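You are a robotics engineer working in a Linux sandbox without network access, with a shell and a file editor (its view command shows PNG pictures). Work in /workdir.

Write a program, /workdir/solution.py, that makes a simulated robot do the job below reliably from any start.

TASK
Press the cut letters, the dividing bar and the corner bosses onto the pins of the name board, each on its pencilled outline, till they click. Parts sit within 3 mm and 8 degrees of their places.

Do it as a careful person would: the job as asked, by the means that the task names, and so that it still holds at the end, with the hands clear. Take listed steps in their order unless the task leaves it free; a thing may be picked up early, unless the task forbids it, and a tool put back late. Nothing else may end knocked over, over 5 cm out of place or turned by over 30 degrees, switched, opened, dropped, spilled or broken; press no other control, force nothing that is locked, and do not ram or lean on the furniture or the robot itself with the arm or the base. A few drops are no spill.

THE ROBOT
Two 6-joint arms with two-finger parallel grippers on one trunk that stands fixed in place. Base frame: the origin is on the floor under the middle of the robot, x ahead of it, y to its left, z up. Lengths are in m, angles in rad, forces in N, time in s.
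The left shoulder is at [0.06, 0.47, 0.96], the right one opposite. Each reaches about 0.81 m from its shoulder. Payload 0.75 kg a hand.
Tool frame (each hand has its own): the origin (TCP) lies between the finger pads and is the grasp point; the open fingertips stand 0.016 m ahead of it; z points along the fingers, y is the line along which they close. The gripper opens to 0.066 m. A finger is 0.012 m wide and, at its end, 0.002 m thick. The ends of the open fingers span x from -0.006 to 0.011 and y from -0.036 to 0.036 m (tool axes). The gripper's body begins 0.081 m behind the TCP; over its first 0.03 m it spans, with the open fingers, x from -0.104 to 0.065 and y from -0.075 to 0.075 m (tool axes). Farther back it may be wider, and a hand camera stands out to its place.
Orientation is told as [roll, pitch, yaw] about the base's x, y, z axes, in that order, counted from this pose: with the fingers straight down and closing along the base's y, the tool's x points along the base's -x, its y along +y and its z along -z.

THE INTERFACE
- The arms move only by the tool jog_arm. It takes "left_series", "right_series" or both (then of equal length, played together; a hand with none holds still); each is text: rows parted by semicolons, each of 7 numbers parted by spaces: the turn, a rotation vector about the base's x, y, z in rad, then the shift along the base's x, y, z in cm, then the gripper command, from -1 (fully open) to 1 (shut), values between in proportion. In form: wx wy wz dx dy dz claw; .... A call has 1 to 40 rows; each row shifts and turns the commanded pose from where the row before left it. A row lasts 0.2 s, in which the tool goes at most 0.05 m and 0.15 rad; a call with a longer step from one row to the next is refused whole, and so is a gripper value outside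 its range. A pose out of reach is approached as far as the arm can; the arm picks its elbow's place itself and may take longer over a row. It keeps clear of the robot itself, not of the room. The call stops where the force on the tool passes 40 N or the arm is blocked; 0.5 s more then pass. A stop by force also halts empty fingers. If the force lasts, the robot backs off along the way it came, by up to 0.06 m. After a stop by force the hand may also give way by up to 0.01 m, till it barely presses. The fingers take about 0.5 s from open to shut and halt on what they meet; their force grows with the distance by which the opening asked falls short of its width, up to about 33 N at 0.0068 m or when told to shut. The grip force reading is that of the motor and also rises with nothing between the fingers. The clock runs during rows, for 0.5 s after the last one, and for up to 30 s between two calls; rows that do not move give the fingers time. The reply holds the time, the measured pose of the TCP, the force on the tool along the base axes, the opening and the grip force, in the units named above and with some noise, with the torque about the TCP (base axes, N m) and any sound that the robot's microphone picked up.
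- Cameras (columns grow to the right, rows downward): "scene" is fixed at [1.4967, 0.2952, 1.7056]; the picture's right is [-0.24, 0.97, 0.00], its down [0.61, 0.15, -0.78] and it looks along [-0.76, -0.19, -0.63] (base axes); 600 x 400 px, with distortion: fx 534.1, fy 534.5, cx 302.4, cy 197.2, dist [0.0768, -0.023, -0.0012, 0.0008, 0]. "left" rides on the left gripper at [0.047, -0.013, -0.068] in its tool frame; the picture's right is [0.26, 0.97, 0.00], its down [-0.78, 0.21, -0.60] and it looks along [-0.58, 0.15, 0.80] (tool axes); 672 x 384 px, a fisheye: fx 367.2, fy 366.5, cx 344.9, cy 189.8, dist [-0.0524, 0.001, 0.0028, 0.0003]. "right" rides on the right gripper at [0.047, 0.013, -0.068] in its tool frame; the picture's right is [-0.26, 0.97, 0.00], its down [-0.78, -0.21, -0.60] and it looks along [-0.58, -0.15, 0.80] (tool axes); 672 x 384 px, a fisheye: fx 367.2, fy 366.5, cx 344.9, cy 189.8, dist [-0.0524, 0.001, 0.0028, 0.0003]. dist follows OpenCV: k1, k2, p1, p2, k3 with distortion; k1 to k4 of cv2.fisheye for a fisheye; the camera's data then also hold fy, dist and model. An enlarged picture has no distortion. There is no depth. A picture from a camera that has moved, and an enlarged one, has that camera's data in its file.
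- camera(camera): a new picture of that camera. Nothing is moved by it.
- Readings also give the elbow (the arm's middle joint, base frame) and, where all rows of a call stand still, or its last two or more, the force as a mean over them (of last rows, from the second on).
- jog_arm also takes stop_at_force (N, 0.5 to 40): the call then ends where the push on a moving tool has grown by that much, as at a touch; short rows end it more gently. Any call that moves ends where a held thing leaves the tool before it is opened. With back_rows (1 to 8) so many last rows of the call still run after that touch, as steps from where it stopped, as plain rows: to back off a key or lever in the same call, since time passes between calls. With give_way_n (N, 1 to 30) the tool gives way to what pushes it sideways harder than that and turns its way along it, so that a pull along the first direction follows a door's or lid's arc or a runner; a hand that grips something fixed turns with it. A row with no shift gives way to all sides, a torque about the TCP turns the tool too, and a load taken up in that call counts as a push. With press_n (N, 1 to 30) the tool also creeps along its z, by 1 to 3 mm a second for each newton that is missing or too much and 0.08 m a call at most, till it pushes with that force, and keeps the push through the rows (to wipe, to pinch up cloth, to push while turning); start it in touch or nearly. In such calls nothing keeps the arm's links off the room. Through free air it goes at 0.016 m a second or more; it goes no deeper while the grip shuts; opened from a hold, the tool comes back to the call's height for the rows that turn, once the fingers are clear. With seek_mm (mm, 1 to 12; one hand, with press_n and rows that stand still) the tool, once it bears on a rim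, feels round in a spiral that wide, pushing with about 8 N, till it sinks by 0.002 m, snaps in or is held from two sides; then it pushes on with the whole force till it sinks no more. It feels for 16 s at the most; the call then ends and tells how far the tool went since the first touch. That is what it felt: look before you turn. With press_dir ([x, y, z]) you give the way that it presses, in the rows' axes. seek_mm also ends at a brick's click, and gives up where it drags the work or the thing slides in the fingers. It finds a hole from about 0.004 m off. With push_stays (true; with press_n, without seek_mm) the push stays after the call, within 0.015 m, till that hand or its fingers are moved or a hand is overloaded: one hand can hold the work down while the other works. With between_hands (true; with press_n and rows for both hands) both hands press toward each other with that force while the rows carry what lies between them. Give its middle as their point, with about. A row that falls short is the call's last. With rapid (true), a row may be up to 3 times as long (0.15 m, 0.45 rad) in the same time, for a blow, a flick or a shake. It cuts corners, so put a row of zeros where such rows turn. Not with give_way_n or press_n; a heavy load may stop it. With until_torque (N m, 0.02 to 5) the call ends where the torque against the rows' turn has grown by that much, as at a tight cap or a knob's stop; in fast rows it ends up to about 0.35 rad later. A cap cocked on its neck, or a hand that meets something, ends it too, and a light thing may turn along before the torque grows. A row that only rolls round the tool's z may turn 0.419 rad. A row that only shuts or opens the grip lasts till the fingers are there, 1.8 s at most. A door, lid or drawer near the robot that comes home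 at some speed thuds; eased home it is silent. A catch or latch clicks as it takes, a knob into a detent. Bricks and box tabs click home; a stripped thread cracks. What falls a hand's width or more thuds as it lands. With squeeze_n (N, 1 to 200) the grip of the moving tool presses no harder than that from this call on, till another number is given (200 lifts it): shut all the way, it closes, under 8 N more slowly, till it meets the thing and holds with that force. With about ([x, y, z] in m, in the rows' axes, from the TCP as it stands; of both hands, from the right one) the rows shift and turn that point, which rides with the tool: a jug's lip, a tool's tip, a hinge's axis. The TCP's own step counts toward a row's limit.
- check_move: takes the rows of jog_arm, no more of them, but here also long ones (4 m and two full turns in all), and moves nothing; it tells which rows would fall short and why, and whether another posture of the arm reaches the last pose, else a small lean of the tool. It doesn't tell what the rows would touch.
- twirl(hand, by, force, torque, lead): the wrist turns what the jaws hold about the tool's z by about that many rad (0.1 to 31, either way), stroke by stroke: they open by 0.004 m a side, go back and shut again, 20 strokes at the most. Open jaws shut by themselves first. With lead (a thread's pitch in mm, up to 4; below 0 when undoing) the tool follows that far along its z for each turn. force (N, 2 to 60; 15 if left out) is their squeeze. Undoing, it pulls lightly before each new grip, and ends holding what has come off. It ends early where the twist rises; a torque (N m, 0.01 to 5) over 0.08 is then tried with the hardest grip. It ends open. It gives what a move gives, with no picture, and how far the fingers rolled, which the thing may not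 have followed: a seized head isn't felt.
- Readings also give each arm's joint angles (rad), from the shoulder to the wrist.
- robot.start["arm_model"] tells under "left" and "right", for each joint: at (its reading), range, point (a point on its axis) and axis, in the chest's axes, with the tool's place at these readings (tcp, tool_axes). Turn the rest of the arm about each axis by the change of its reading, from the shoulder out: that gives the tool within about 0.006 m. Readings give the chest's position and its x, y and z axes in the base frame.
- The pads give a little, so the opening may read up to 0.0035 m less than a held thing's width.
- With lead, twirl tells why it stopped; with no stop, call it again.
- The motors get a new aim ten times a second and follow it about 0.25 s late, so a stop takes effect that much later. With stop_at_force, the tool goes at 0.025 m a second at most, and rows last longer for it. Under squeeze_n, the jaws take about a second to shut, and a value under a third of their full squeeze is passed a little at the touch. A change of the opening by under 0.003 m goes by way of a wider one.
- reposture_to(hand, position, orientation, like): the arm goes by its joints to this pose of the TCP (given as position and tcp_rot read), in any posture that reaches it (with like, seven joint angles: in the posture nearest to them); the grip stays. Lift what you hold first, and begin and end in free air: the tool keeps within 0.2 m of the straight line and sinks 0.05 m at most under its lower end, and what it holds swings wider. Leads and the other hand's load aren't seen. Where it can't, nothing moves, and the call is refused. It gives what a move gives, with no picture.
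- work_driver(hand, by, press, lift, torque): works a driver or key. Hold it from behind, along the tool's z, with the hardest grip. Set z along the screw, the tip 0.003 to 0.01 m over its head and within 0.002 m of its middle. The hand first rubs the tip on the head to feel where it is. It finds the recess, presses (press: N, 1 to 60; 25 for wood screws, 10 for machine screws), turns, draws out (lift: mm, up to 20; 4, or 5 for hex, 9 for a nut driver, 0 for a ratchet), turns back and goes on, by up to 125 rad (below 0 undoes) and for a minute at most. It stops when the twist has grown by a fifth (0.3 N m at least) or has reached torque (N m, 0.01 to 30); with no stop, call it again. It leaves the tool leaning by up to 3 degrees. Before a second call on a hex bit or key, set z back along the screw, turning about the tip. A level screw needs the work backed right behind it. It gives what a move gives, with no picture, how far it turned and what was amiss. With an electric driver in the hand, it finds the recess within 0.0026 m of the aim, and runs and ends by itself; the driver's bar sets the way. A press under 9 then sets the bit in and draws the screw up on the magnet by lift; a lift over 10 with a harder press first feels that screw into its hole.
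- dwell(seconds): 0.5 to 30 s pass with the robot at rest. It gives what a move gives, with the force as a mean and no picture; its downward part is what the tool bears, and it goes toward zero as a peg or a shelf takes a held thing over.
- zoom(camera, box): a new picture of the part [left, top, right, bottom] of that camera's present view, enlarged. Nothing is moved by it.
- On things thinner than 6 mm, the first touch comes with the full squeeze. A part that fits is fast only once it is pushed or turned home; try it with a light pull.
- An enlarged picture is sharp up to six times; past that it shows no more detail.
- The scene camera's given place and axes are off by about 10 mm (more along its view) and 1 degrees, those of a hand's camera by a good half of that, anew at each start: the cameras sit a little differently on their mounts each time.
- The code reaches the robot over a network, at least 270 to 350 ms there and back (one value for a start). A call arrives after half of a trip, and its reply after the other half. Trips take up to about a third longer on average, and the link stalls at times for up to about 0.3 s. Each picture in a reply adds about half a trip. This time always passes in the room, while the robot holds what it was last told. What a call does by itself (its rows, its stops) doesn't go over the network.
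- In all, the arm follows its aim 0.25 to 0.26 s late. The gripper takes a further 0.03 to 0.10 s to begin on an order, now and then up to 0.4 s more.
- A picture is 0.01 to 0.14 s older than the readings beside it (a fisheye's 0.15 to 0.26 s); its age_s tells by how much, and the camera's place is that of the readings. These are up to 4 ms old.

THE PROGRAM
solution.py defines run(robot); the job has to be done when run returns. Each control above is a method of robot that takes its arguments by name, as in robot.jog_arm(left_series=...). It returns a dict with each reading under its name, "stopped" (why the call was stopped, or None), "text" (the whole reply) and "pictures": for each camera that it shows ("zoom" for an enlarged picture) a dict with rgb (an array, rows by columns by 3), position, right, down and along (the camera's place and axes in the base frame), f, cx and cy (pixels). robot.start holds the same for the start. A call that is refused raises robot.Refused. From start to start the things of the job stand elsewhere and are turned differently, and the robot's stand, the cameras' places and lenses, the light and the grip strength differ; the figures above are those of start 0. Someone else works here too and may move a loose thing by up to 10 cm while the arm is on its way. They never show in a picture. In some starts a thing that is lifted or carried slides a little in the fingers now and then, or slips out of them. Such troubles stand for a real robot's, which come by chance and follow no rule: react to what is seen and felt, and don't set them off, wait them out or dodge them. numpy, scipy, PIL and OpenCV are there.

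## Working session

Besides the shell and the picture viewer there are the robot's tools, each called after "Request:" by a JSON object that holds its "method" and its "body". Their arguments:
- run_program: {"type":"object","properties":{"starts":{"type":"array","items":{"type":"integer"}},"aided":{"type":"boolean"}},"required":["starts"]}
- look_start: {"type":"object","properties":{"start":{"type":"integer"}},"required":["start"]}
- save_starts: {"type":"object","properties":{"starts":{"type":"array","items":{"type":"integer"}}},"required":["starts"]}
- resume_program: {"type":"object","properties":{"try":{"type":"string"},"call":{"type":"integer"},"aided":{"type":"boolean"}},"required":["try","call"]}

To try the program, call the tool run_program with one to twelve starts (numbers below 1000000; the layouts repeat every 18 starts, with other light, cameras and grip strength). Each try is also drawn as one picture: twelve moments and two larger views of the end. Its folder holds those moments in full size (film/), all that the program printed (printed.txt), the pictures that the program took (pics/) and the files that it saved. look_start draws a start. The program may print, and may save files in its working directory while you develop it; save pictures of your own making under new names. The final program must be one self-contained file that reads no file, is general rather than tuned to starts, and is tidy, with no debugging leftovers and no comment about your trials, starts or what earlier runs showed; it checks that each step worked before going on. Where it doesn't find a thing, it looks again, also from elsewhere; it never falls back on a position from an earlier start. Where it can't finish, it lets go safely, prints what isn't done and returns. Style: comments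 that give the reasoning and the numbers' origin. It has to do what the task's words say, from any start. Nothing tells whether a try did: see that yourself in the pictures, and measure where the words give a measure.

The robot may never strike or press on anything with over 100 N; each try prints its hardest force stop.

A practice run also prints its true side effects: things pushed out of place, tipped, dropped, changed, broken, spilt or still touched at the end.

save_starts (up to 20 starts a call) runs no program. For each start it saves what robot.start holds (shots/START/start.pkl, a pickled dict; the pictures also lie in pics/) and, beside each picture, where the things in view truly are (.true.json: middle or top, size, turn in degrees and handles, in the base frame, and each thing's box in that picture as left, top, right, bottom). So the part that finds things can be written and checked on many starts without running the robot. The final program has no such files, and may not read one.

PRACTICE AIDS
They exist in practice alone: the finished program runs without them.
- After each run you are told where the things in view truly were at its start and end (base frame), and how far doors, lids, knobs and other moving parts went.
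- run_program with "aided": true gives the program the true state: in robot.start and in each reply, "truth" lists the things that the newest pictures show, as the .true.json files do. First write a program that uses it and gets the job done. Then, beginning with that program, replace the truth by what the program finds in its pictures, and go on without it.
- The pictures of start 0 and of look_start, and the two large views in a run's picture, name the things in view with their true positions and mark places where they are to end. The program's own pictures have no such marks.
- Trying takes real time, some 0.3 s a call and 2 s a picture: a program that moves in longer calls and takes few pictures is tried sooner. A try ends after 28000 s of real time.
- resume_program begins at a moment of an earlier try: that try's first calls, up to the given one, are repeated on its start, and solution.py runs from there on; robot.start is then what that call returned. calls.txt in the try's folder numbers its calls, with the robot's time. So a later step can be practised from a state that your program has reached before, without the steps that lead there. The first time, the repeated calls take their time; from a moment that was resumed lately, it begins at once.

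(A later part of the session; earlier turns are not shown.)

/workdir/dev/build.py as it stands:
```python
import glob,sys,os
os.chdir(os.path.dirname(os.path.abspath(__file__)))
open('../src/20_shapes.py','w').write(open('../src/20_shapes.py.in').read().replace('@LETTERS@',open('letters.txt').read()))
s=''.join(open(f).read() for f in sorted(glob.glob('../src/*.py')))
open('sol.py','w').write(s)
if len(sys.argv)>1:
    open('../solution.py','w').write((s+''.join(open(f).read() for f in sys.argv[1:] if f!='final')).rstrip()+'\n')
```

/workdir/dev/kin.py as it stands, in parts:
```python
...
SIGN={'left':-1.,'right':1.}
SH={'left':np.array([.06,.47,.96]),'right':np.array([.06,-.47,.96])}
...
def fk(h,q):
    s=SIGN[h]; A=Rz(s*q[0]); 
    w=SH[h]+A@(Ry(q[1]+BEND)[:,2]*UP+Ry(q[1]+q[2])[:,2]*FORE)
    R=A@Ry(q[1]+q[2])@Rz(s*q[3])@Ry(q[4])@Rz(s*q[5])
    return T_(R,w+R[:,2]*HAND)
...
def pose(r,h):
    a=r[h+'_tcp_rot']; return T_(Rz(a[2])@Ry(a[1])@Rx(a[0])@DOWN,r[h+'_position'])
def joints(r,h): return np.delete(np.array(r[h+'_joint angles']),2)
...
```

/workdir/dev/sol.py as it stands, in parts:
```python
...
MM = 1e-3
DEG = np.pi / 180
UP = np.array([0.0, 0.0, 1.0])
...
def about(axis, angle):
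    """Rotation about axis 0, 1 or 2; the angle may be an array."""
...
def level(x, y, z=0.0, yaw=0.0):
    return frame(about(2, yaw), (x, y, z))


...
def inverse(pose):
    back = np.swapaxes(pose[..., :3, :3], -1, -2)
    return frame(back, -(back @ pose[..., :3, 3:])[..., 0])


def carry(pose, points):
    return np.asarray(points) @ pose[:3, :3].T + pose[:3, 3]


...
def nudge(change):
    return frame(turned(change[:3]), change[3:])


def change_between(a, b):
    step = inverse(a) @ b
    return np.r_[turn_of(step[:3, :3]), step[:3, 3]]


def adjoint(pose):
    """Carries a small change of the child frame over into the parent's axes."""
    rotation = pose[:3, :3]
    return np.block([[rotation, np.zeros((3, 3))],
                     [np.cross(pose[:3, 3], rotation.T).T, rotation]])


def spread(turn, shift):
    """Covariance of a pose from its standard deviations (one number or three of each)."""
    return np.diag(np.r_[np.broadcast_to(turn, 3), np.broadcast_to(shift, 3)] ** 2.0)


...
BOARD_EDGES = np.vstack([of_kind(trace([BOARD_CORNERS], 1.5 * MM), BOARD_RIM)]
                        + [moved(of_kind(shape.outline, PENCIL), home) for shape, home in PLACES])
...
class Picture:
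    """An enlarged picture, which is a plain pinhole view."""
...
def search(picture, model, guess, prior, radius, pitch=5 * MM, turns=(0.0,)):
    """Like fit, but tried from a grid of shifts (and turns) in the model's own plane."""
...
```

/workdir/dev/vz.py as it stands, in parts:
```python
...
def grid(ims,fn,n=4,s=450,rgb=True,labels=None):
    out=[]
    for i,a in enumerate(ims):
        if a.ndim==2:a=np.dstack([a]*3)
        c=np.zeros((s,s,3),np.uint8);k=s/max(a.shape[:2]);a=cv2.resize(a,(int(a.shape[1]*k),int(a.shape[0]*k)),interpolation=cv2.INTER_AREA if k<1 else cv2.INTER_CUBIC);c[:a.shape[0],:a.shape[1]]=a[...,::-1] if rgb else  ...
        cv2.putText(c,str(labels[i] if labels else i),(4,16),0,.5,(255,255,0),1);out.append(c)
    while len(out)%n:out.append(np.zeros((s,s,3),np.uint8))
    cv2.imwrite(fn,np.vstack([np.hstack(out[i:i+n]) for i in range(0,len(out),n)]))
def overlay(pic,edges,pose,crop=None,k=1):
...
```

```bash
cd /workdir && cat dev/t2.py && cat dev/t1.py && cat dev/e3.py && cat shots/0/pics/*scene*.true.json | head -c 3500; ls shots/0 shots/0/pics runs/005_start17 v
```

```text
from sol import *;from vz import *;import pickle,json,time
import kin
from scipy.optimize import least_squares
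np.set_printoptions(suppress=True,linewidth=200,precision=2)
D5=pickle.load(open('../runs/005_start17/D.pkl','rb'));D4=pickle.load(open('../runs/004_start1/D.pkl','rb'))
sets=[[D5[i] for i in (0,1,2)],[D5[i] for i in(26,27,28)],[D4[10],D4[15]],[D4[33],D4[37]]]
def corners(p,w,s):
    x0,x1,t0,y0,X0,X1,Y0,T1,T2,dz=p
    return np.array([(x0,y0,16+dz),(x1,y0,16),(x0,y0+t0,16+dz),(x1,y0+t0,16),(X0,Y0,-14),(X1,Y0,-14),(X0,T1,-14),(X1,T1,-14)])*MM*[1,s,1]+[0,s*w/2,0]
def model(p,w):
    def m(pose):
        e=np.vstack([silhouette(corners(p,w,s),inverse(pose)[:3,3],FINGER) for s in(-1,1)]);return e[e[:,2]>-.012]
    return m
p=np.array([-5,5,2,0,-12,16,0,12,12,0.])
V=[]
for k,S in enumerate(sets):
    for d in S:
        pic=Picture(d['pic']);h=d['h'];V.append((k,pic,d['r'][h+'_grip_width'],inverse(pic.told)@kin.pose(d['r'],h)))
G=[[v for v in V if v[0]==k][0][3] for k in range(4)]
M=[]
for k in range(4):
    _,pic,w,g=[v for v in V if v[0]==k][0]
    best=max((search(pic,model(p,w),g@level(0,0,z*MM),spread(.5*DEG,.006),.009,.003) for z in(-6,0,6)),key=lambda f:f.found);M.append(best.pose);print(best.share,change_between(g,best.pose)*1e3)
for win in (2,1.5,1,.7,.5,.3,.3,.3):
    obs=[]
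    for k,pic,w,g in V:
        E=model(p,w)(M[k]);seen=carry(M[k],E[:,:3]);uv=pic.project(seen);al=unit(pic.project(carry(M[k],E[:,:3]+1e-4*E[:,3:6]))-uv);n=np.c_[-al[:,1],al[:,0]]
        sg=win*MM*pic.f/seen[:,2];o,wt=edge_candidates(pic,uv,n,E[:,6],np.maximum(sg/9,.5));sc=wt*np.exp(-.5*(o/sg[:,None])**2);j=sc.argmax(1);ok=sc.max(1)>.1
        q=(uv+n*o[np.arange(len(o)),j][:,None])[ok];obs.append((q,E[ok,1]>0))
    def res(x):
        r=[(x[:10]-p)*.01]
        for k in range(4):r.append(change_between(G[k],M[k]@nudge(x[10+6*k:16+6*k]*1e-3))/np.r_[[.6*DEG]*3,[.005]*3]*3)
        for (k,pic,w,g),(q,side) in zip(V,obs):
            T=M[k]@nudge(x[10+6*k:16+6*k]*1e-3)
            for s in(-1,1):
                hull=cv2.convexHull(np.float32(pic.project(carry(T,corners(x[:10],w,s)))),returnPoints=False)[:,0];H=pic.project(carry(T,corners(x[:10],w,s)))[hull]
                t=unit(np.roll(H,-1,0)-H);nn=np.c_[t[:,1],-t[:,0]];r.append(((q[side==(s>0)][:,None]-H)*nn).sum(2).max(1))
        return np.concatenate(r)
    r=least_squares(res,np.r_[p,np.zeros(24)],loss='soft_l1',f_scale=1,diff_step=None,max_nfev=30);p=r.x[:10];M=[M[k]@nudge(r.x[10+6*k:16+6*k]*1e-3) for k in range(4)]
    print(win,p,np.median(abs(r.fun)),len(r.fun))
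for k in range(4):print(change_between(G[k],M[k])/np.r_[[DEG]*3,[MM]*3])
pickle.dump((p,M),open('fing.pkl','wb'))
grid([overlay(pic,model(p,w)(M[k]),M[k],20) for k,pic,w,g in V[:8]],'../v/a.png',4,450)
from sol import *;from vz import *;import pickle,json,time
np.set_printoptions(suppress=True,linewidth=200,precision=2)
D=pickle.load(open('../runs/004_start1/D.pkl','rb'))
tr=json.load(open('../shots/1/pics/000_scene.true.json'))['things'];ims=[]
for d in D:
    if not d['tag'].startswith('part'):continue
    i=int(d['tag'][4:]);sh=PLACES[i-1][0];t=tr[i];pic=Picture(d['pic'])
    W=level(*t['centre'][:2],.74,t['yaw']*DEG);g=inverse(pic.told)@W;t0=time.time()
    f=search(pic,sh.model,g,spread(3*DEG if sh.name!='boss' else 1*DEG,.015),.015)
    c=change_between(g,f.pose)
    print(i,d['h'],sh.name,'%.2f'%f.share,c[:3]/DEG,c[3:]/MM,np.sqrt(np.diag(f.cov))/np.r_[[DEG]*3,[MM]*3],'%.2fs'%(time.time()-t0))
    ims.append(overlay(pic,sh.model(f.pose),f.pose,15))
grid(ims,'../v/a.png',5,360)
def run(robot):
    np.set_printoptions(suppress=True,linewidth=200)
    t0=time.time()
    tr=robot.start['truth'];D=[];rng=np.random.default_rng(1)
    S=ortho(campose(robot.start['pictures']['scene']))
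    B=np.array(tr[0]['centre'])
    for h,s in (('left',1),('right',-1)):
        a=Arm(robot,h);M=mount(robot,h)
        def snap(tag,pic):
            D.append(dict(tag=tag,h=h,r={k:v for k,v in a.r.items() if k not in('truth','text')},cmd=a.cmd.copy(),pic=pic))
        def head(p): return np.arctan2(p[1]-SH[h][1],p[0]-SH[h][0])
        p=B+[-.02,s*.02,.09]
        T=tool(p,head(p)+s*.3,np.radians(38),np.pi)
        a.jmove(T,still=3)
        for g in(-1,-.4,.2,.6):
            a.g=g;a.line(a.cmd,still=5);snap('finger',zoomn(robot,h,(0,0),.6))
        a.g=-1
        n=0
        while n<22:
            p=B+[rng.uniform(-.08,.06),rng.uniform(-.16,.16),rng.uniform(.05,.1)]
            T=tool(p,head(p)+rng.uniform(-2.6,2.6)*(1 if n%3==0 else .4),np.radians(rng.uniform(10,40)),np.pi)
            q=ik(h,T)
            if np.linalg.norm(T[:3,3]-T[:3,2]*HAND-SH[h])>.595 or abs(q[5])>2.95 or not .3<q[4]<2.1 or abs(q[3])>2.8:continue
            n+=1
            up=a.cmd.copy();up[2,3]=.9
            if abs(q[5]-ik(h,a.cmd)[5])>1:
                a.jmove(up);up=T.copy();up[2,3]=.9;up[:2,3]+=(SH[h]-up[:3,3])[:2]*.05;a.jmove(up)
            a.jmove(T,still=4);snap('pose',zoomn(robot,h,(0,-.15),.7))
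        a.jmove(tool((.33,s*.4,1.0),0,0))
    for t in tr:
        if 'boss' in t['name']:snap('boss',zoomat(robot,'scene',S,np.array(t['centre']),.12))
    snap('sboard',zoomat(robot,'scene',S,B,.42))
    # is the board loose? touch its top near the edge and drag
    h='left';a=Arm(robot,h);a.r=robot.dwell(seconds=.5);a.cmd=tool((.33,.4,1.0),0,0);a.g=1
    p=B+[-.03,.185,.06];a.jmove(tool(p,-.5,.1),still=2);a.show()
    p[2]=.762;a.line(tool(p,-.5,.1),v=.01,still=2);a.show()
    for k in range(6):
        p[1]-=.008;r=a.line(tool(p,-.5,.1),still=1);a.show();print(r['truth'][0])
    p[1]+=.03;a.line(tool(p,-.5,.1));p[2]+=.1;a.line(tool(p,-.5,.1))
    pickle.dump(D,open('D.pkl','wb'));print('real',time.time()-t0,len(D))
{"time_s": 0.0, "things": [{"name": "name board", "centre": [0.557, 0.036, 0.75], "size": [0.32, 0.19, 0.021], "yaw": -90.0, "tilt": 0, "foot_top_z": [0.74, 0.761], "box": [204, 218, 346, 293]}, {"name": "cut letter", "centre": [0.716, -0.356, 0.746], "size": [0.06, 0.036, 0.012], "yaw": 5.0, "tilt": 0, "foot_top_z": [0.74, 0.752], "box": [93, 262, 115, 285]}, {"name": "cut letter", "centre": [0.532, 0.263, 0.746], "size": [0.052, 0.052, 0.012], "yaw": -163.0, "tilt": 0, "foot_top_z": [0.74, 0.752], "box": [356, 252, 380, 270]}, {"name": "cut letter", "centre": [0.725, -0.198, 0.746], "size": [0.037, 0.032, 0.012], "yaw": -67.0, "tilt": 0, "foot_top_z": [0.74, 0.752], "box": [155, 280, 172, 294]}, {"name": "cut letter", "centre": [0.612, -0.195, 0.746], "size": [0.051, 0.052, 0.012], "yaw": -147.0, "tilt": 0, "foot_top_z": [0.74, 0.752], "box": [171, 244, 195, 261]}, {"name": "cut letter", "centre": [0.622, -0.328, 0.746], "size": [0.052, 0.051, 0.012], "yaw": -179.0, "tilt": 0, "foot_top_z": [0.74, 0.752], "box": [121, 240, 145, 258]}, {"name": "cut letter",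 "centre": [0.623, 0.477, 0.746], "size": [0.051, 0.036, 0.012], "yaw": -13.0, "tilt": 0, "foot_top_z": [0.74, 0.752], "box": [446, 294, 466, 314]}, {"name": "cut letter", "centre": [0.612, 0.268, 0.746], "size": [0.09, 0.052, 0.012], "yaw": -93.0, "tilt": 0, "foot_top_z": [0.74, 0.752], "box": [348, 272, 385, 292]}, {"name": "cut letter", "centre": [0.564, 0.374, 0.746], "size": [0.037, 0.032, 0.012], "yaw": -154.0, "tilt": 0, "foot_top_z": [0.74, 0.752], "box": [405, 270, 420, 285]}, {"name": "dividing bar", "centre": [0.477, -0.326, 0.746], "size": [0.19, 0.012, 0.012], "yaw": 81.0, "tilt": 0, "foot_top_z": [0.74, 0.752], "box": [128, 201, 189, 223]}, {"name": "corner boss", "centre": [0.5, -0.157, 0.748], "size": [0.019, 0.019, 0.017], "yaw": 83.0, "tilt": 0, "foot_top_z": [0.74, 0.757], "box": [209, 223, 217, 231]}, {"name": "corner boss", "centre": [0.564, -0.336, 0.748], "size": [0.019, 0.019, 0.017], "yaw": -151.0, "tilt": 0, "foot_top_z": [0.74, 0.757], "box": [136, 228, 144, 237]}, {"name": "corner boss", "centre": [0.647, 0.398, 0.748], "size": [0.019, 0.019, 0.017], "yaw": -154.0, "tilt": 0, "foot_top_z": [0.74, 0.757], "box": [416, 301, 425, 311]}, {"name": "corner boss", "centre": [0.682, 0.17, 0.748], "size": [0.019, 0.019, 0.017], "yaw": -7.0, "tilt": 0, "foot_top_z": [0.74, 0.757], "box": [315, 294, 324, 304]}]}runs/005_start17:
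D.pkl
calls.txt
film
film.png
pics
printed.txt
solution.py

shots/0:
pics
start.pkl

shots/0/pics:
000_left.json
000_left.png
000_left.true.json
000_right.json
000_right.png
000_right.true.json
000_scene.json
000_scene.png
000_scene.true.json

v:
a.png
b.png
sc0.png
sc1.png
sc2.png
```

View /workdir/start0/pics/000_scene.png

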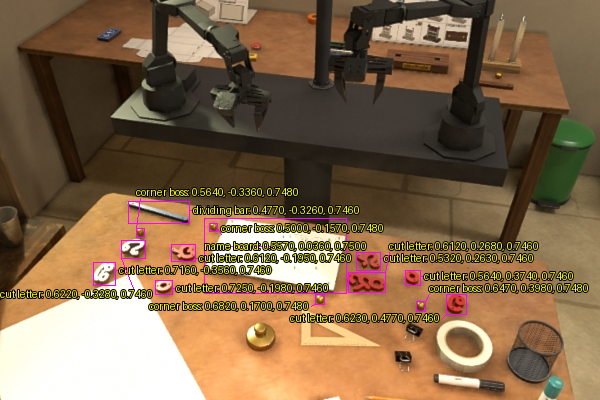

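```bash
cd /workdir/dev && python3 build.py && cat > t3.py <<'E'
from sol import *;from vz import *;import pickle,json,time
import kin
np.set_printoptions(suppress=True,linewidth=200,precision=2)
D=pickle.load(open('../runs/005_start17/D.pkl','rb'))
ims=[];out=[]
for i,d in enumerate(D):
    if d['tag']!='pose':continue
    pic=Picture(d['pic'])
    W=level(.466,.184,.752,-93*DEG) if i<=22 else level(.438,.144,.752,-99*DEG)
    g=inverse(pic.told)@W;t0=time.time()
    # put the model's origin under the camera so that the prior is sensible
    c=inverse(g)[:3,3];
    P=adjoint(inverse(g)@level(0,0,.12))@spread(2.5*DEG,.01)@adjoint(inverse(g)@level(0,0,.12)).T
    f=search(pic,lambda p:BOARD_EDGES,g,P,.02)
    T=kin.pose(d['r'],d['h']);C=W@inverse(f.pose);ch=change_between(pic.told,C)
    print(i,d['h'],'%.2f %d'%(f.share,f.found),ch[:3]/DEG,ch[3:]/MM,kin.joints(d['r'],d['h']),'%.1fs'%(time.time()-t0))
    ims.append(overlay(pic,BOARD_EDGES,f.pose));out.append((i,d['h'],d['r'],pic.told,f.pose,f.share,f.found,f.cov))
pickle.dump(out,open('bf.pkl','wb'))
grid(ims[:20],'../v/a.png',5,380);grid(ims[20:],'../v/b.png',5,380)
E
python3 t3.py
```

```text
4 left 0.71 1073 [-0.89  1.74 -1.78] [-6.06  0.71 -2.11] [ 0.44  0.61  1.58 -0.22  1.23 -0.61] 0.8s
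5 left 0.76 1969 [-0.73  2.02 -1.61] [-6.39  0.5  -2.77] [ 0.65  0.58  1.6  -0.3   0.76 -2.25] 1.2s
6 left 0.78 1602 [-0.33  1.9  -1.53] [-5.63  1.22 -2.87] [0.74 0.73 1.29 0.23 0.92 2.34] 1.0s
7 left 0.77 1852 [-0.25  1.47 -1.54] [-6.02  1.86 -3.11] [0.34 0.91 1.11 0.6  1.47 0.99] 1.2s
8 left 0.77 1030 [-0.7   2.01 -1.61] [-6.42  1.9  -2.33] [ 0.9   0.68  1.41 -0.45  0.75 -2.19] 0.7s
9 left 0.83 1795 [-0.29  1.81 -1.65] [-8.05  0.51 -3.62] [0.25 0.34 2.09 1.   0.41 1.62] 1.1s
10 left 0.78 2035 [-0.29  1.42 -1.58] [-5.93  1.71 -3.22] [0.41 0.78 1.23 0.52 1.45 0.97] 1.3s
11 left 0.66 1585 [-0.72  1.95 -1.61] [-6.02  0.01 -2.94] [ 0.51  0.48  1.78 -0.27  0.71 -2.25] 1.1s
12 left 0.69 1171 [-0.66  2.11 -1.66] [-6.71  0.09 -2.47] [ 0.64  0.23  2.15 -0.58  0.64 -1.75] 0.8s
13 left 0.78 627 [-0.8   1.87 -1.66] [-7.5   2.37 -1.84] [ 1.07  0.85  1.14 -0.65  1.12 -1.53] 0.5s
14 left 0.83 1229 [-0.63  2.06 -1.75] [-6.97  1.73 -2.53] [ 0.98  0.58  1.74 -0.94  0.59 -1.59] 0.7s
15 left 0.85 1587 [-0.28  1.99 -1.63] [-6.73  1.49 -3.14] [0.66 0.29 2.03 0.24 0.38 2.74] 0.9s
16 left 0.70 1952 [-0.89  1.71 -1.73] [-7.15  0.79 -2.13] [ 0.89  0.51  1.73 -0.59  1.27 -0.89] 1.3s
17 left 0.84 1766 [-0.22  1.85 -1.59] [-6.36  1.54 -3.44] [0.59 0.6  1.58 0.67 0.63 1.93] 1.0s
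18 left 0.92 701 [-0.38  2.02 -1.65] [-7.65  0.24 -3.24] [0.45 0.27 2.22 0.25 0.38 2.61] 0.5s
19 left 0.77 1123 [-0.3   1.84 -1.58] [-5.86  1.31 -3.55] [0.7  0.65 1.48 0.56 0.69 2.03] 0.8s
20 left 0.77 2049 [-0.52  2.03 -1.69] [-6.91  1.18 -3.  ] [ 0.72  0.45  1.82 -0.55  0.39 -2.32] 1.3s
21 left 0.81 1629 [-0.82  1.92 -1.65] [-6.43  0.81 -2.51] [ 0.74  0.53  1.72 -0.36  0.83 -1.76] 1.0s
22 left 0.88 824 [-0.91  1.83 -1.67] [-7.69  1.7  -2.19] [ 1.04  0.89  1.09 -0.56  1.23 -1.39] 0.5s
23 left 0.20 195 [-21.9    2.67   2.16] [-22.24 -25.79  -2.66] [ 0.83  0.55  1.91 -0.47  0.37 -2.32] 0.6s
24 left 0.19 172 [-1.68  0.4   4.09] [11.61  1.68  0.17] [0.36 0.42 2.05 0.39 0.33 2.46] 0.5s
25 left 0.73 1147 [-0.3   1.48 -0.86] [ 4.68 13.23  1.65] [0.71 0.87 1.23 0.38 0.96 1.71] 0.8s
30 right 0.93 1734 [ 1.31  0.75 -0.71] [-5.94  1.38 -0.99] [ 1.04  0.59  1.37 -0.04  0.68  3.06] 1.0s
31 right 0.94 1669 [ 1.26  0.86 -0.66] [-5.76  1.27 -1.16] [0.96 0.59 1.4  0.04 0.65 2.94] 0.9s
32 right 0.98 774 [ 1.33 -0.48 -0.95] [-3.14  5.26  0.21] [ 1.13  0.73  0.97 -0.34  1.46 -2.22] 0.5s
33 right 0.86 2329 [ 1.28 -0.31 -1.14] [-3.94  5.57 -0.68] [ 1.08  0.86  0.81 -0.46  1.18 -2.27] 1.5s
34 right 0.84 2882 [ 1.24 -0.6  -0.97] [-2.42  5.73  0.41] [ 1.04  1.02  0.27 -0.3   1.58 -2.15] 1.8s
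35 right 0.87 2811 [ 0.96 -0.41 -1.45] [-3.16  5.71  1.23] [ 1.07  0.81  0.94 -0.27  0.92 -2.06] 1.7s
36 right 0.89 2552 [ 1.13 -0.18 -1.32] [-4.08  4.98  1.6 ] [ 1.08  0.59  1.19 -0.12  0.81 -2.32] 1.5s
37 right 0.90 3144 [ 1.18  0.41 -1.13] [-7.04  1.28 -1.83] [ 1.07  0.57  1.35 -0.2   0.43 -3.03] 1.8s
38 right 0.89 2153 [-1.09 -0.74 -1.15] [6.54 3.34 1.3 ] [ 1.19  1.05  0.25 -0.38  1.53 -0.39] 1.3s
39 right 0.96 3091 [-0.9  -0.76 -1.32] [5.85 4.07 1.44] [ 1.2   0.77  0.83 -0.39  1.34 -0.55] 1.7s
40 right 0.95 2979 [-0.93 -0.93 -1.09] [6.1  3.95 0.97] [ 1.21  1.04  0.23 -0.43  1.69 -0.51] 1.7s
41 right 0.96 3098 [-1.09 -0.58 -1.22] [6.28 3.91 1.38] [ 1.28  0.71  0.95 -0.44  1.34 -0.36] 1.7s
42 right 0.67 2078 [ 0.   -0.44 -1.81] [-8.88  2.56  1.27] [ 1.14  0.21  1.82 -0.93  0.03 -2.03] 1.6s
43 right 0.71 754 [0.1  1.48 0.17] [-1.96 -1.44  4.38] [0.84 0.39 1.57 0.89 0.98 1.9 ] 0.7s
44 right 0.57 1186 [-1.32  0.39  0.46] [ 6.52 -6.03 -0.25] [1.03 1.07 0.22 0.15 2.05 0.98] 1.2s
45 right 0.57 1188 [-1.32  0.39  0.46] [ 6.5  -6.01 -0.19] [1.03 1.07 0.22 0.15 2.05 0.98] 1.1s
46 right 0.87 1170 [-1.56  0.72 -0.89] [-5.65  4.24  3.85] [1.11 0.55 1.88 2.92 0.23 0.09] 0.8s
47 right 0.95 2629 [ 0.02 -0.7  -1.71] [-4.51  6.92 -1.06] [ 1.39  0.74  1.4  -1.11  1.   -1.38] 1.5s
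48 right 0.95 2634 [ 0.02 -0.71 -1.72] [-4.6   6.88 -1.08] [ 1.39  0.74  1.39 -1.11  1.   -1.38] 1.5s
49 right 0.91 2757 [ 1.12  0.28 -1.27] [-5.5  -0.65 -3.28] [ 0.99  0.59  1.64 -0.24  0.03  2.98] 1.6s
50 right 0.98 737 [ 0.67 -0.41 -1.45] [-5.86  3.8  -1.67] [ 1.34  0.64  1.43 -0.71  0.92 -2.09] 0.5s
51 right 0.83 1680 [ 0.7  -0.93 -1.44] [-2.82  6.93 -2.8 ] [ 1.36  0.96  0.92 -0.98  1.43 -1.62] 1.1s
```

View /workdir/v/a.png

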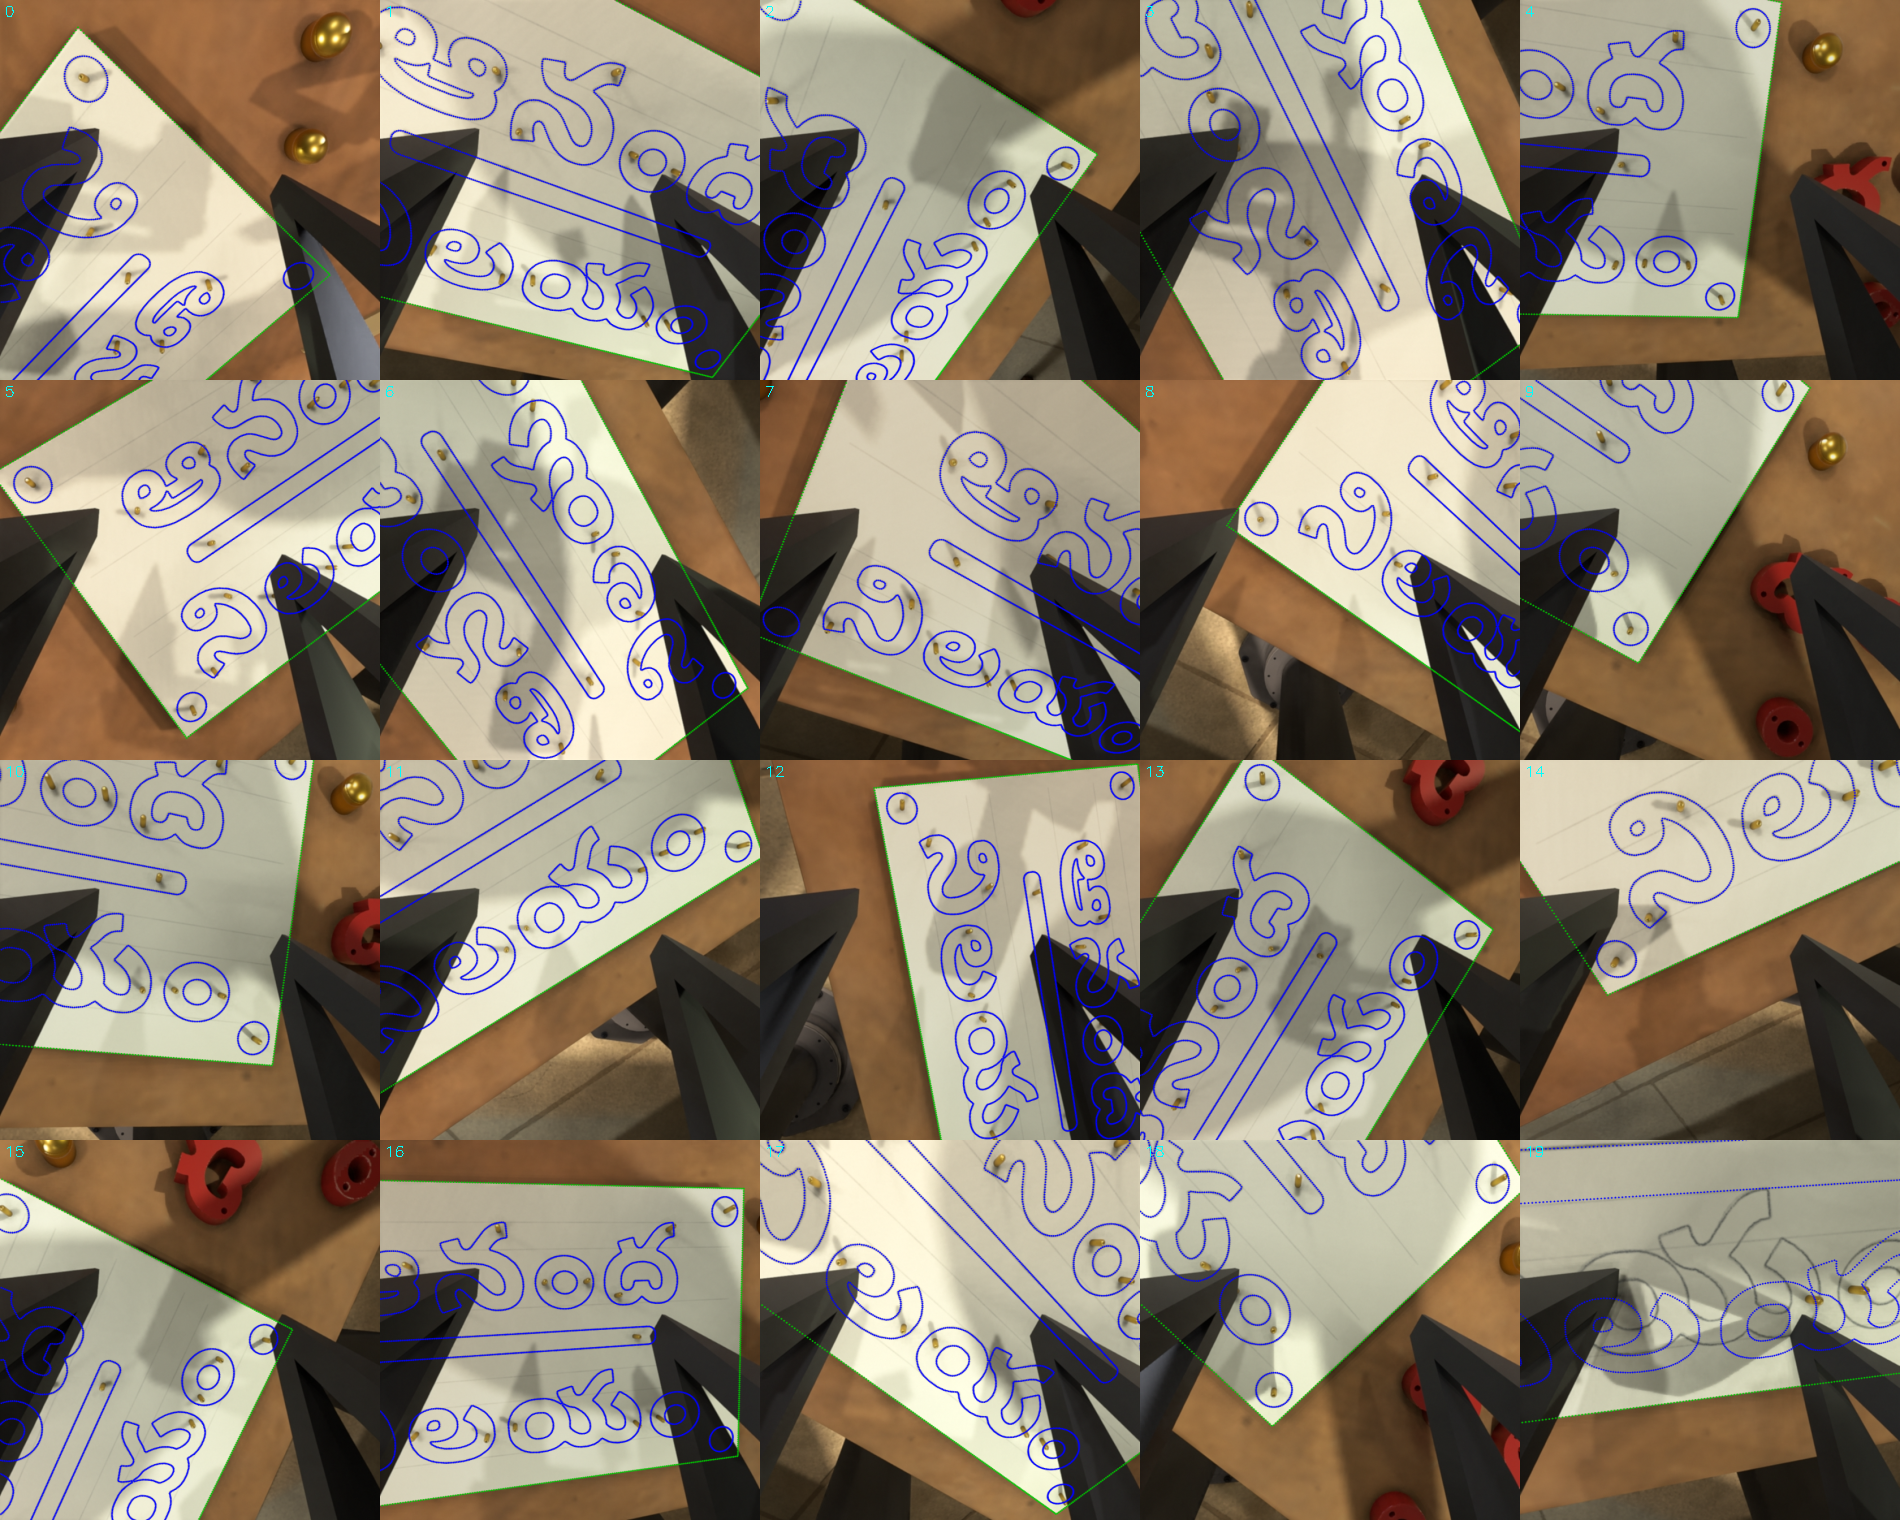

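```bash
cd /workdir/dev && cat > t4.py <<'E'
from sol import *;import pickle,kin
from scipy.optimize import least_squares
np.set_printoptions(suppress=True,linewidth=200,precision=2)
O=pickle.load(open('bf.pkl','rb'))
def axes(h,q):
    s=kin.SIGN[h];A=about(2,s*q[0]);sh=kin.SH[h];el=sh+A@about(1,q[1]+kin.BEND)[:,2]*kin.UP
    F=A@about(1,q[1]+q[2]);w=el+F[:,2]*.3;G=F@about(2,s*q[3]);H=G@about(1,q[4])
    return [(sh,s*UP),(sh,A[:,1]),(el,A[:,1]),(w,s*F[:,2]),(w,G[:,1]),(w,s*H[:,2])],el,w,H
def tau(h,q):
    ax,el,w,H=axes(h,q);T=kin.fk(h,q);sh=kin.SH[h]
    ms=[(1,(sh+el)/2,.8),(2,(el+w)/2,.8),(5,carry(T,[0,0,-.11]),.7)]
    return np.array([sum(np.cross(c-p,[0,0,-9.81*m])@a for k,c,m in ms if k>=j) for j,(p,a) in enumerate(ax)])
for h,W,sel in(('left',level(.466,.184,.752,-93*DEG),lambda i:i<=22),('right',level(.438,.144,.752,-99*DEG),lambda i:i>=30)):
    S=[o for o in O if sel(o[0]) and o[1]==h]
    Q=[];
    for o in S:
        T=kin.pose(o[2],h);qj=kin.joints(o[2],h);q=least_squares(lambda q:np.r_[change_between(T,kin.fk(h,q))*[.2,.2,.2,1,1,1],(q-qj)*.01],qj).x;Q.append(q)
    M=[inverse(kin.fk(h,q))@o[3] for q,o in zip(Q,S)][0]
    TA=[tau(h,q) for q in Q]
    for name,use in(('mount',[1,0,0,0,0]),('+offs',[1,1,0,0,0]),('+comp',[1,1,1,0,0]),('+backlash',[1,1,1,1,0]),('+base',[1,1,1,1,1])):
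        def res(x,pr=True):
            r=[]
            m=x[:6]*use[0];of=x[6:12]*use[1];cp=x[12:18]*use[2];bl=x[18:24]*use[3];b=x[24:30]*use[4]
            for q,o,t in zip(Q,S,TA):
                C=nudge(b)@kin.fk(h,q+of+cp*t+bl*np.tanh(t/.05))@M@nudge(m)
                r.append(change_between(C,W@level(*x[30:32],0,x[32])@inverse(o[4]))/np.r_[[DEG*.2]*3,[MM*.5]*3])
            if not pr:return np.array(r)*np.r_[[.2]*3,[.5]*3]
            return np.r_[np.ravel(r),x/np.r_[[.7*DEG]*3,[.004]*3,[.03]*6,[.02]*6,[.01]*6,[.01]*3,[.005]*3,.0005,.0005,.4*DEG]]
        r=least_squares(res,np.zeros(33),x_scale=.01);x=r.x
        print(h,name,'rms',res(x,False).std(0),'\n   mount',x[:3]/DEG,x[3:6]/MM,'offs',x[6:12]*1e3,'comp',x[12:18]*1e3,'bl',x[18:24]*1e3,'base',x[24:30]*1e3)
E
python3 t4.py
```

```text
left mount rms [0.28 0.22 0.09 0.37 0.38 0.56] 
   mount [-0.4   1.91 -1.9 ] [-6.54  1.08 -2.74] offs [-0. -0.  0.  0.  0. -0.] comp [ 0. -0. -0.  0. -0.  0.] bl [ 0. -0. -0. -0.  0.  0.] base [-0.  0.  0. -0.  0.  0.]
left +offs rms [0.07 0.07 0.06 0.2  0.29 0.18] 
   mount [-0.43  0.43  0.02] [-4.36  0.77 -2.32] offs [-1.11  1.3  -4.51  6.29 -0.57 37.25] comp [ 0. -0. -0. -0. -0. -0.] bl [ 0. -0. -0. -0. -0. -0.] base [ 0. -0.  0. -0.  0. -0.]
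left +comp rms [0.09 0.08 0.05 0.2  0.25 0.15] 
   mount [-0.34  0.45  0.04] [-4.26  0.71 -2.71] offs [-1.11  1.39 -2.95  6.43 -1.26 37.1 ] comp [-0.   -0.02 -0.21  8.2   6.01  0.  ] bl [-0.  0. -0. -0. -0.  0.] base [-0. -0. -0.  0.  0. -0.]
left +backlash rms [0.09 0.08 0.05 0.2  0.25 0.15] 
   mount [-0.33  0.45  0.04] [-4.24  0.71 -2.79] offs [-1.12  1.4  -2.55  6.42 -1.36 37.13] comp [-0.   -0.03 -0.25  6.29  6.22 -0.  ] bl [-0.    0.16 -0.28  0.57  0.06 -0.  ] base [0. 0. 0. 0. 0. 0.]
left +base rms [0.05 0.05 0.05 0.17 0.16 0.14] 
   mount [-0.52  0.43  0.03] [-4.21  1.03 -3.58] offs [ 0.4   0.74 -2.64  6.8   1.72 36.58] comp [-0.    0.4  -1.68 -2.35  1.15 -0.  ] bl [ 0.    0.08 -0.29  0.09 -0.22 -0.  ] base [-0.83 -2.44 -1.51  0.99  1.62 -2.02]
right mount rms [1.09 0.66 0.64 1.22 1.4  1.55] 
   mount [ 0.1  -0.12 -1.27] [ 0.6   1.49 -0.07] offs [-0.  0. -0. -0. -0.  0.] comp [-0.  0.  0.  0.  0. -0.] bl [-0. -0.  0.  0. -0.  0.] base [-0. -0.  0.  0. -0.  0.]
right +offs rms [0.12 0.06 0.05 0.46 0.49 0.26] 
   mount [-0.04 -0.09 -0.15] [ 1.84  0.52 -0.04] offs [ 11.15  -0.08   3.59 -16.44 -23.9   -1.53] comp [ 0.  0. -0.  0.  0. -0.] bl [-0. -0. -0. -0. -0.  0.] base [-0.  0. -0. -0.  0.  0.]
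right +comp rms [0.13 0.05 0.05 0.46 0.46 0.21] 
   mount [-0.02 -0.1  -0.15] [1.84 0.45 0.08] offs [ 11.31  -4.04   8.86 -16.94 -23.63  -1.18] comp [ 0.    0.43 -1.48  3.09  2.5  -0.  ] bl [-0.  0. -0.  0. -0. -0.] base [-0.  0. -0. -0. -0. -0.]
right +backlash rms [0.13 0.06 0.06 0.46 0.46 0.2 ] 
   mount [-0.02 -0.1  -0.15] [1.84 0.46 0.11] offs [ 11.31  -3.61   8.35 -16.91 -23.59  -1.16] comp [ 0.    0.42 -1.61  3.12  0.64  0.  ] bl [-0.   -0.4   0.93 -0.13  0.5   0.  ] base [-0. -0. -0.  0.  0.  0.]
right +base rms [0.11 0.06 0.04 0.41 0.45 0.23] 
   mount [-0.05 -0.13 -0.17] [1.69 0.5  0.06] offs [  6.06  -2.27   4.64 -14.92 -23.75  -0.92] comp [-0.    0.31 -0.66  1.45 -0.13  0.  ] bl [ 0.   -0.25  0.52  0.15  0.97  0.  ] base [-1.75 -2.46 -1.99 -1.45  0.29 -0.78]
```

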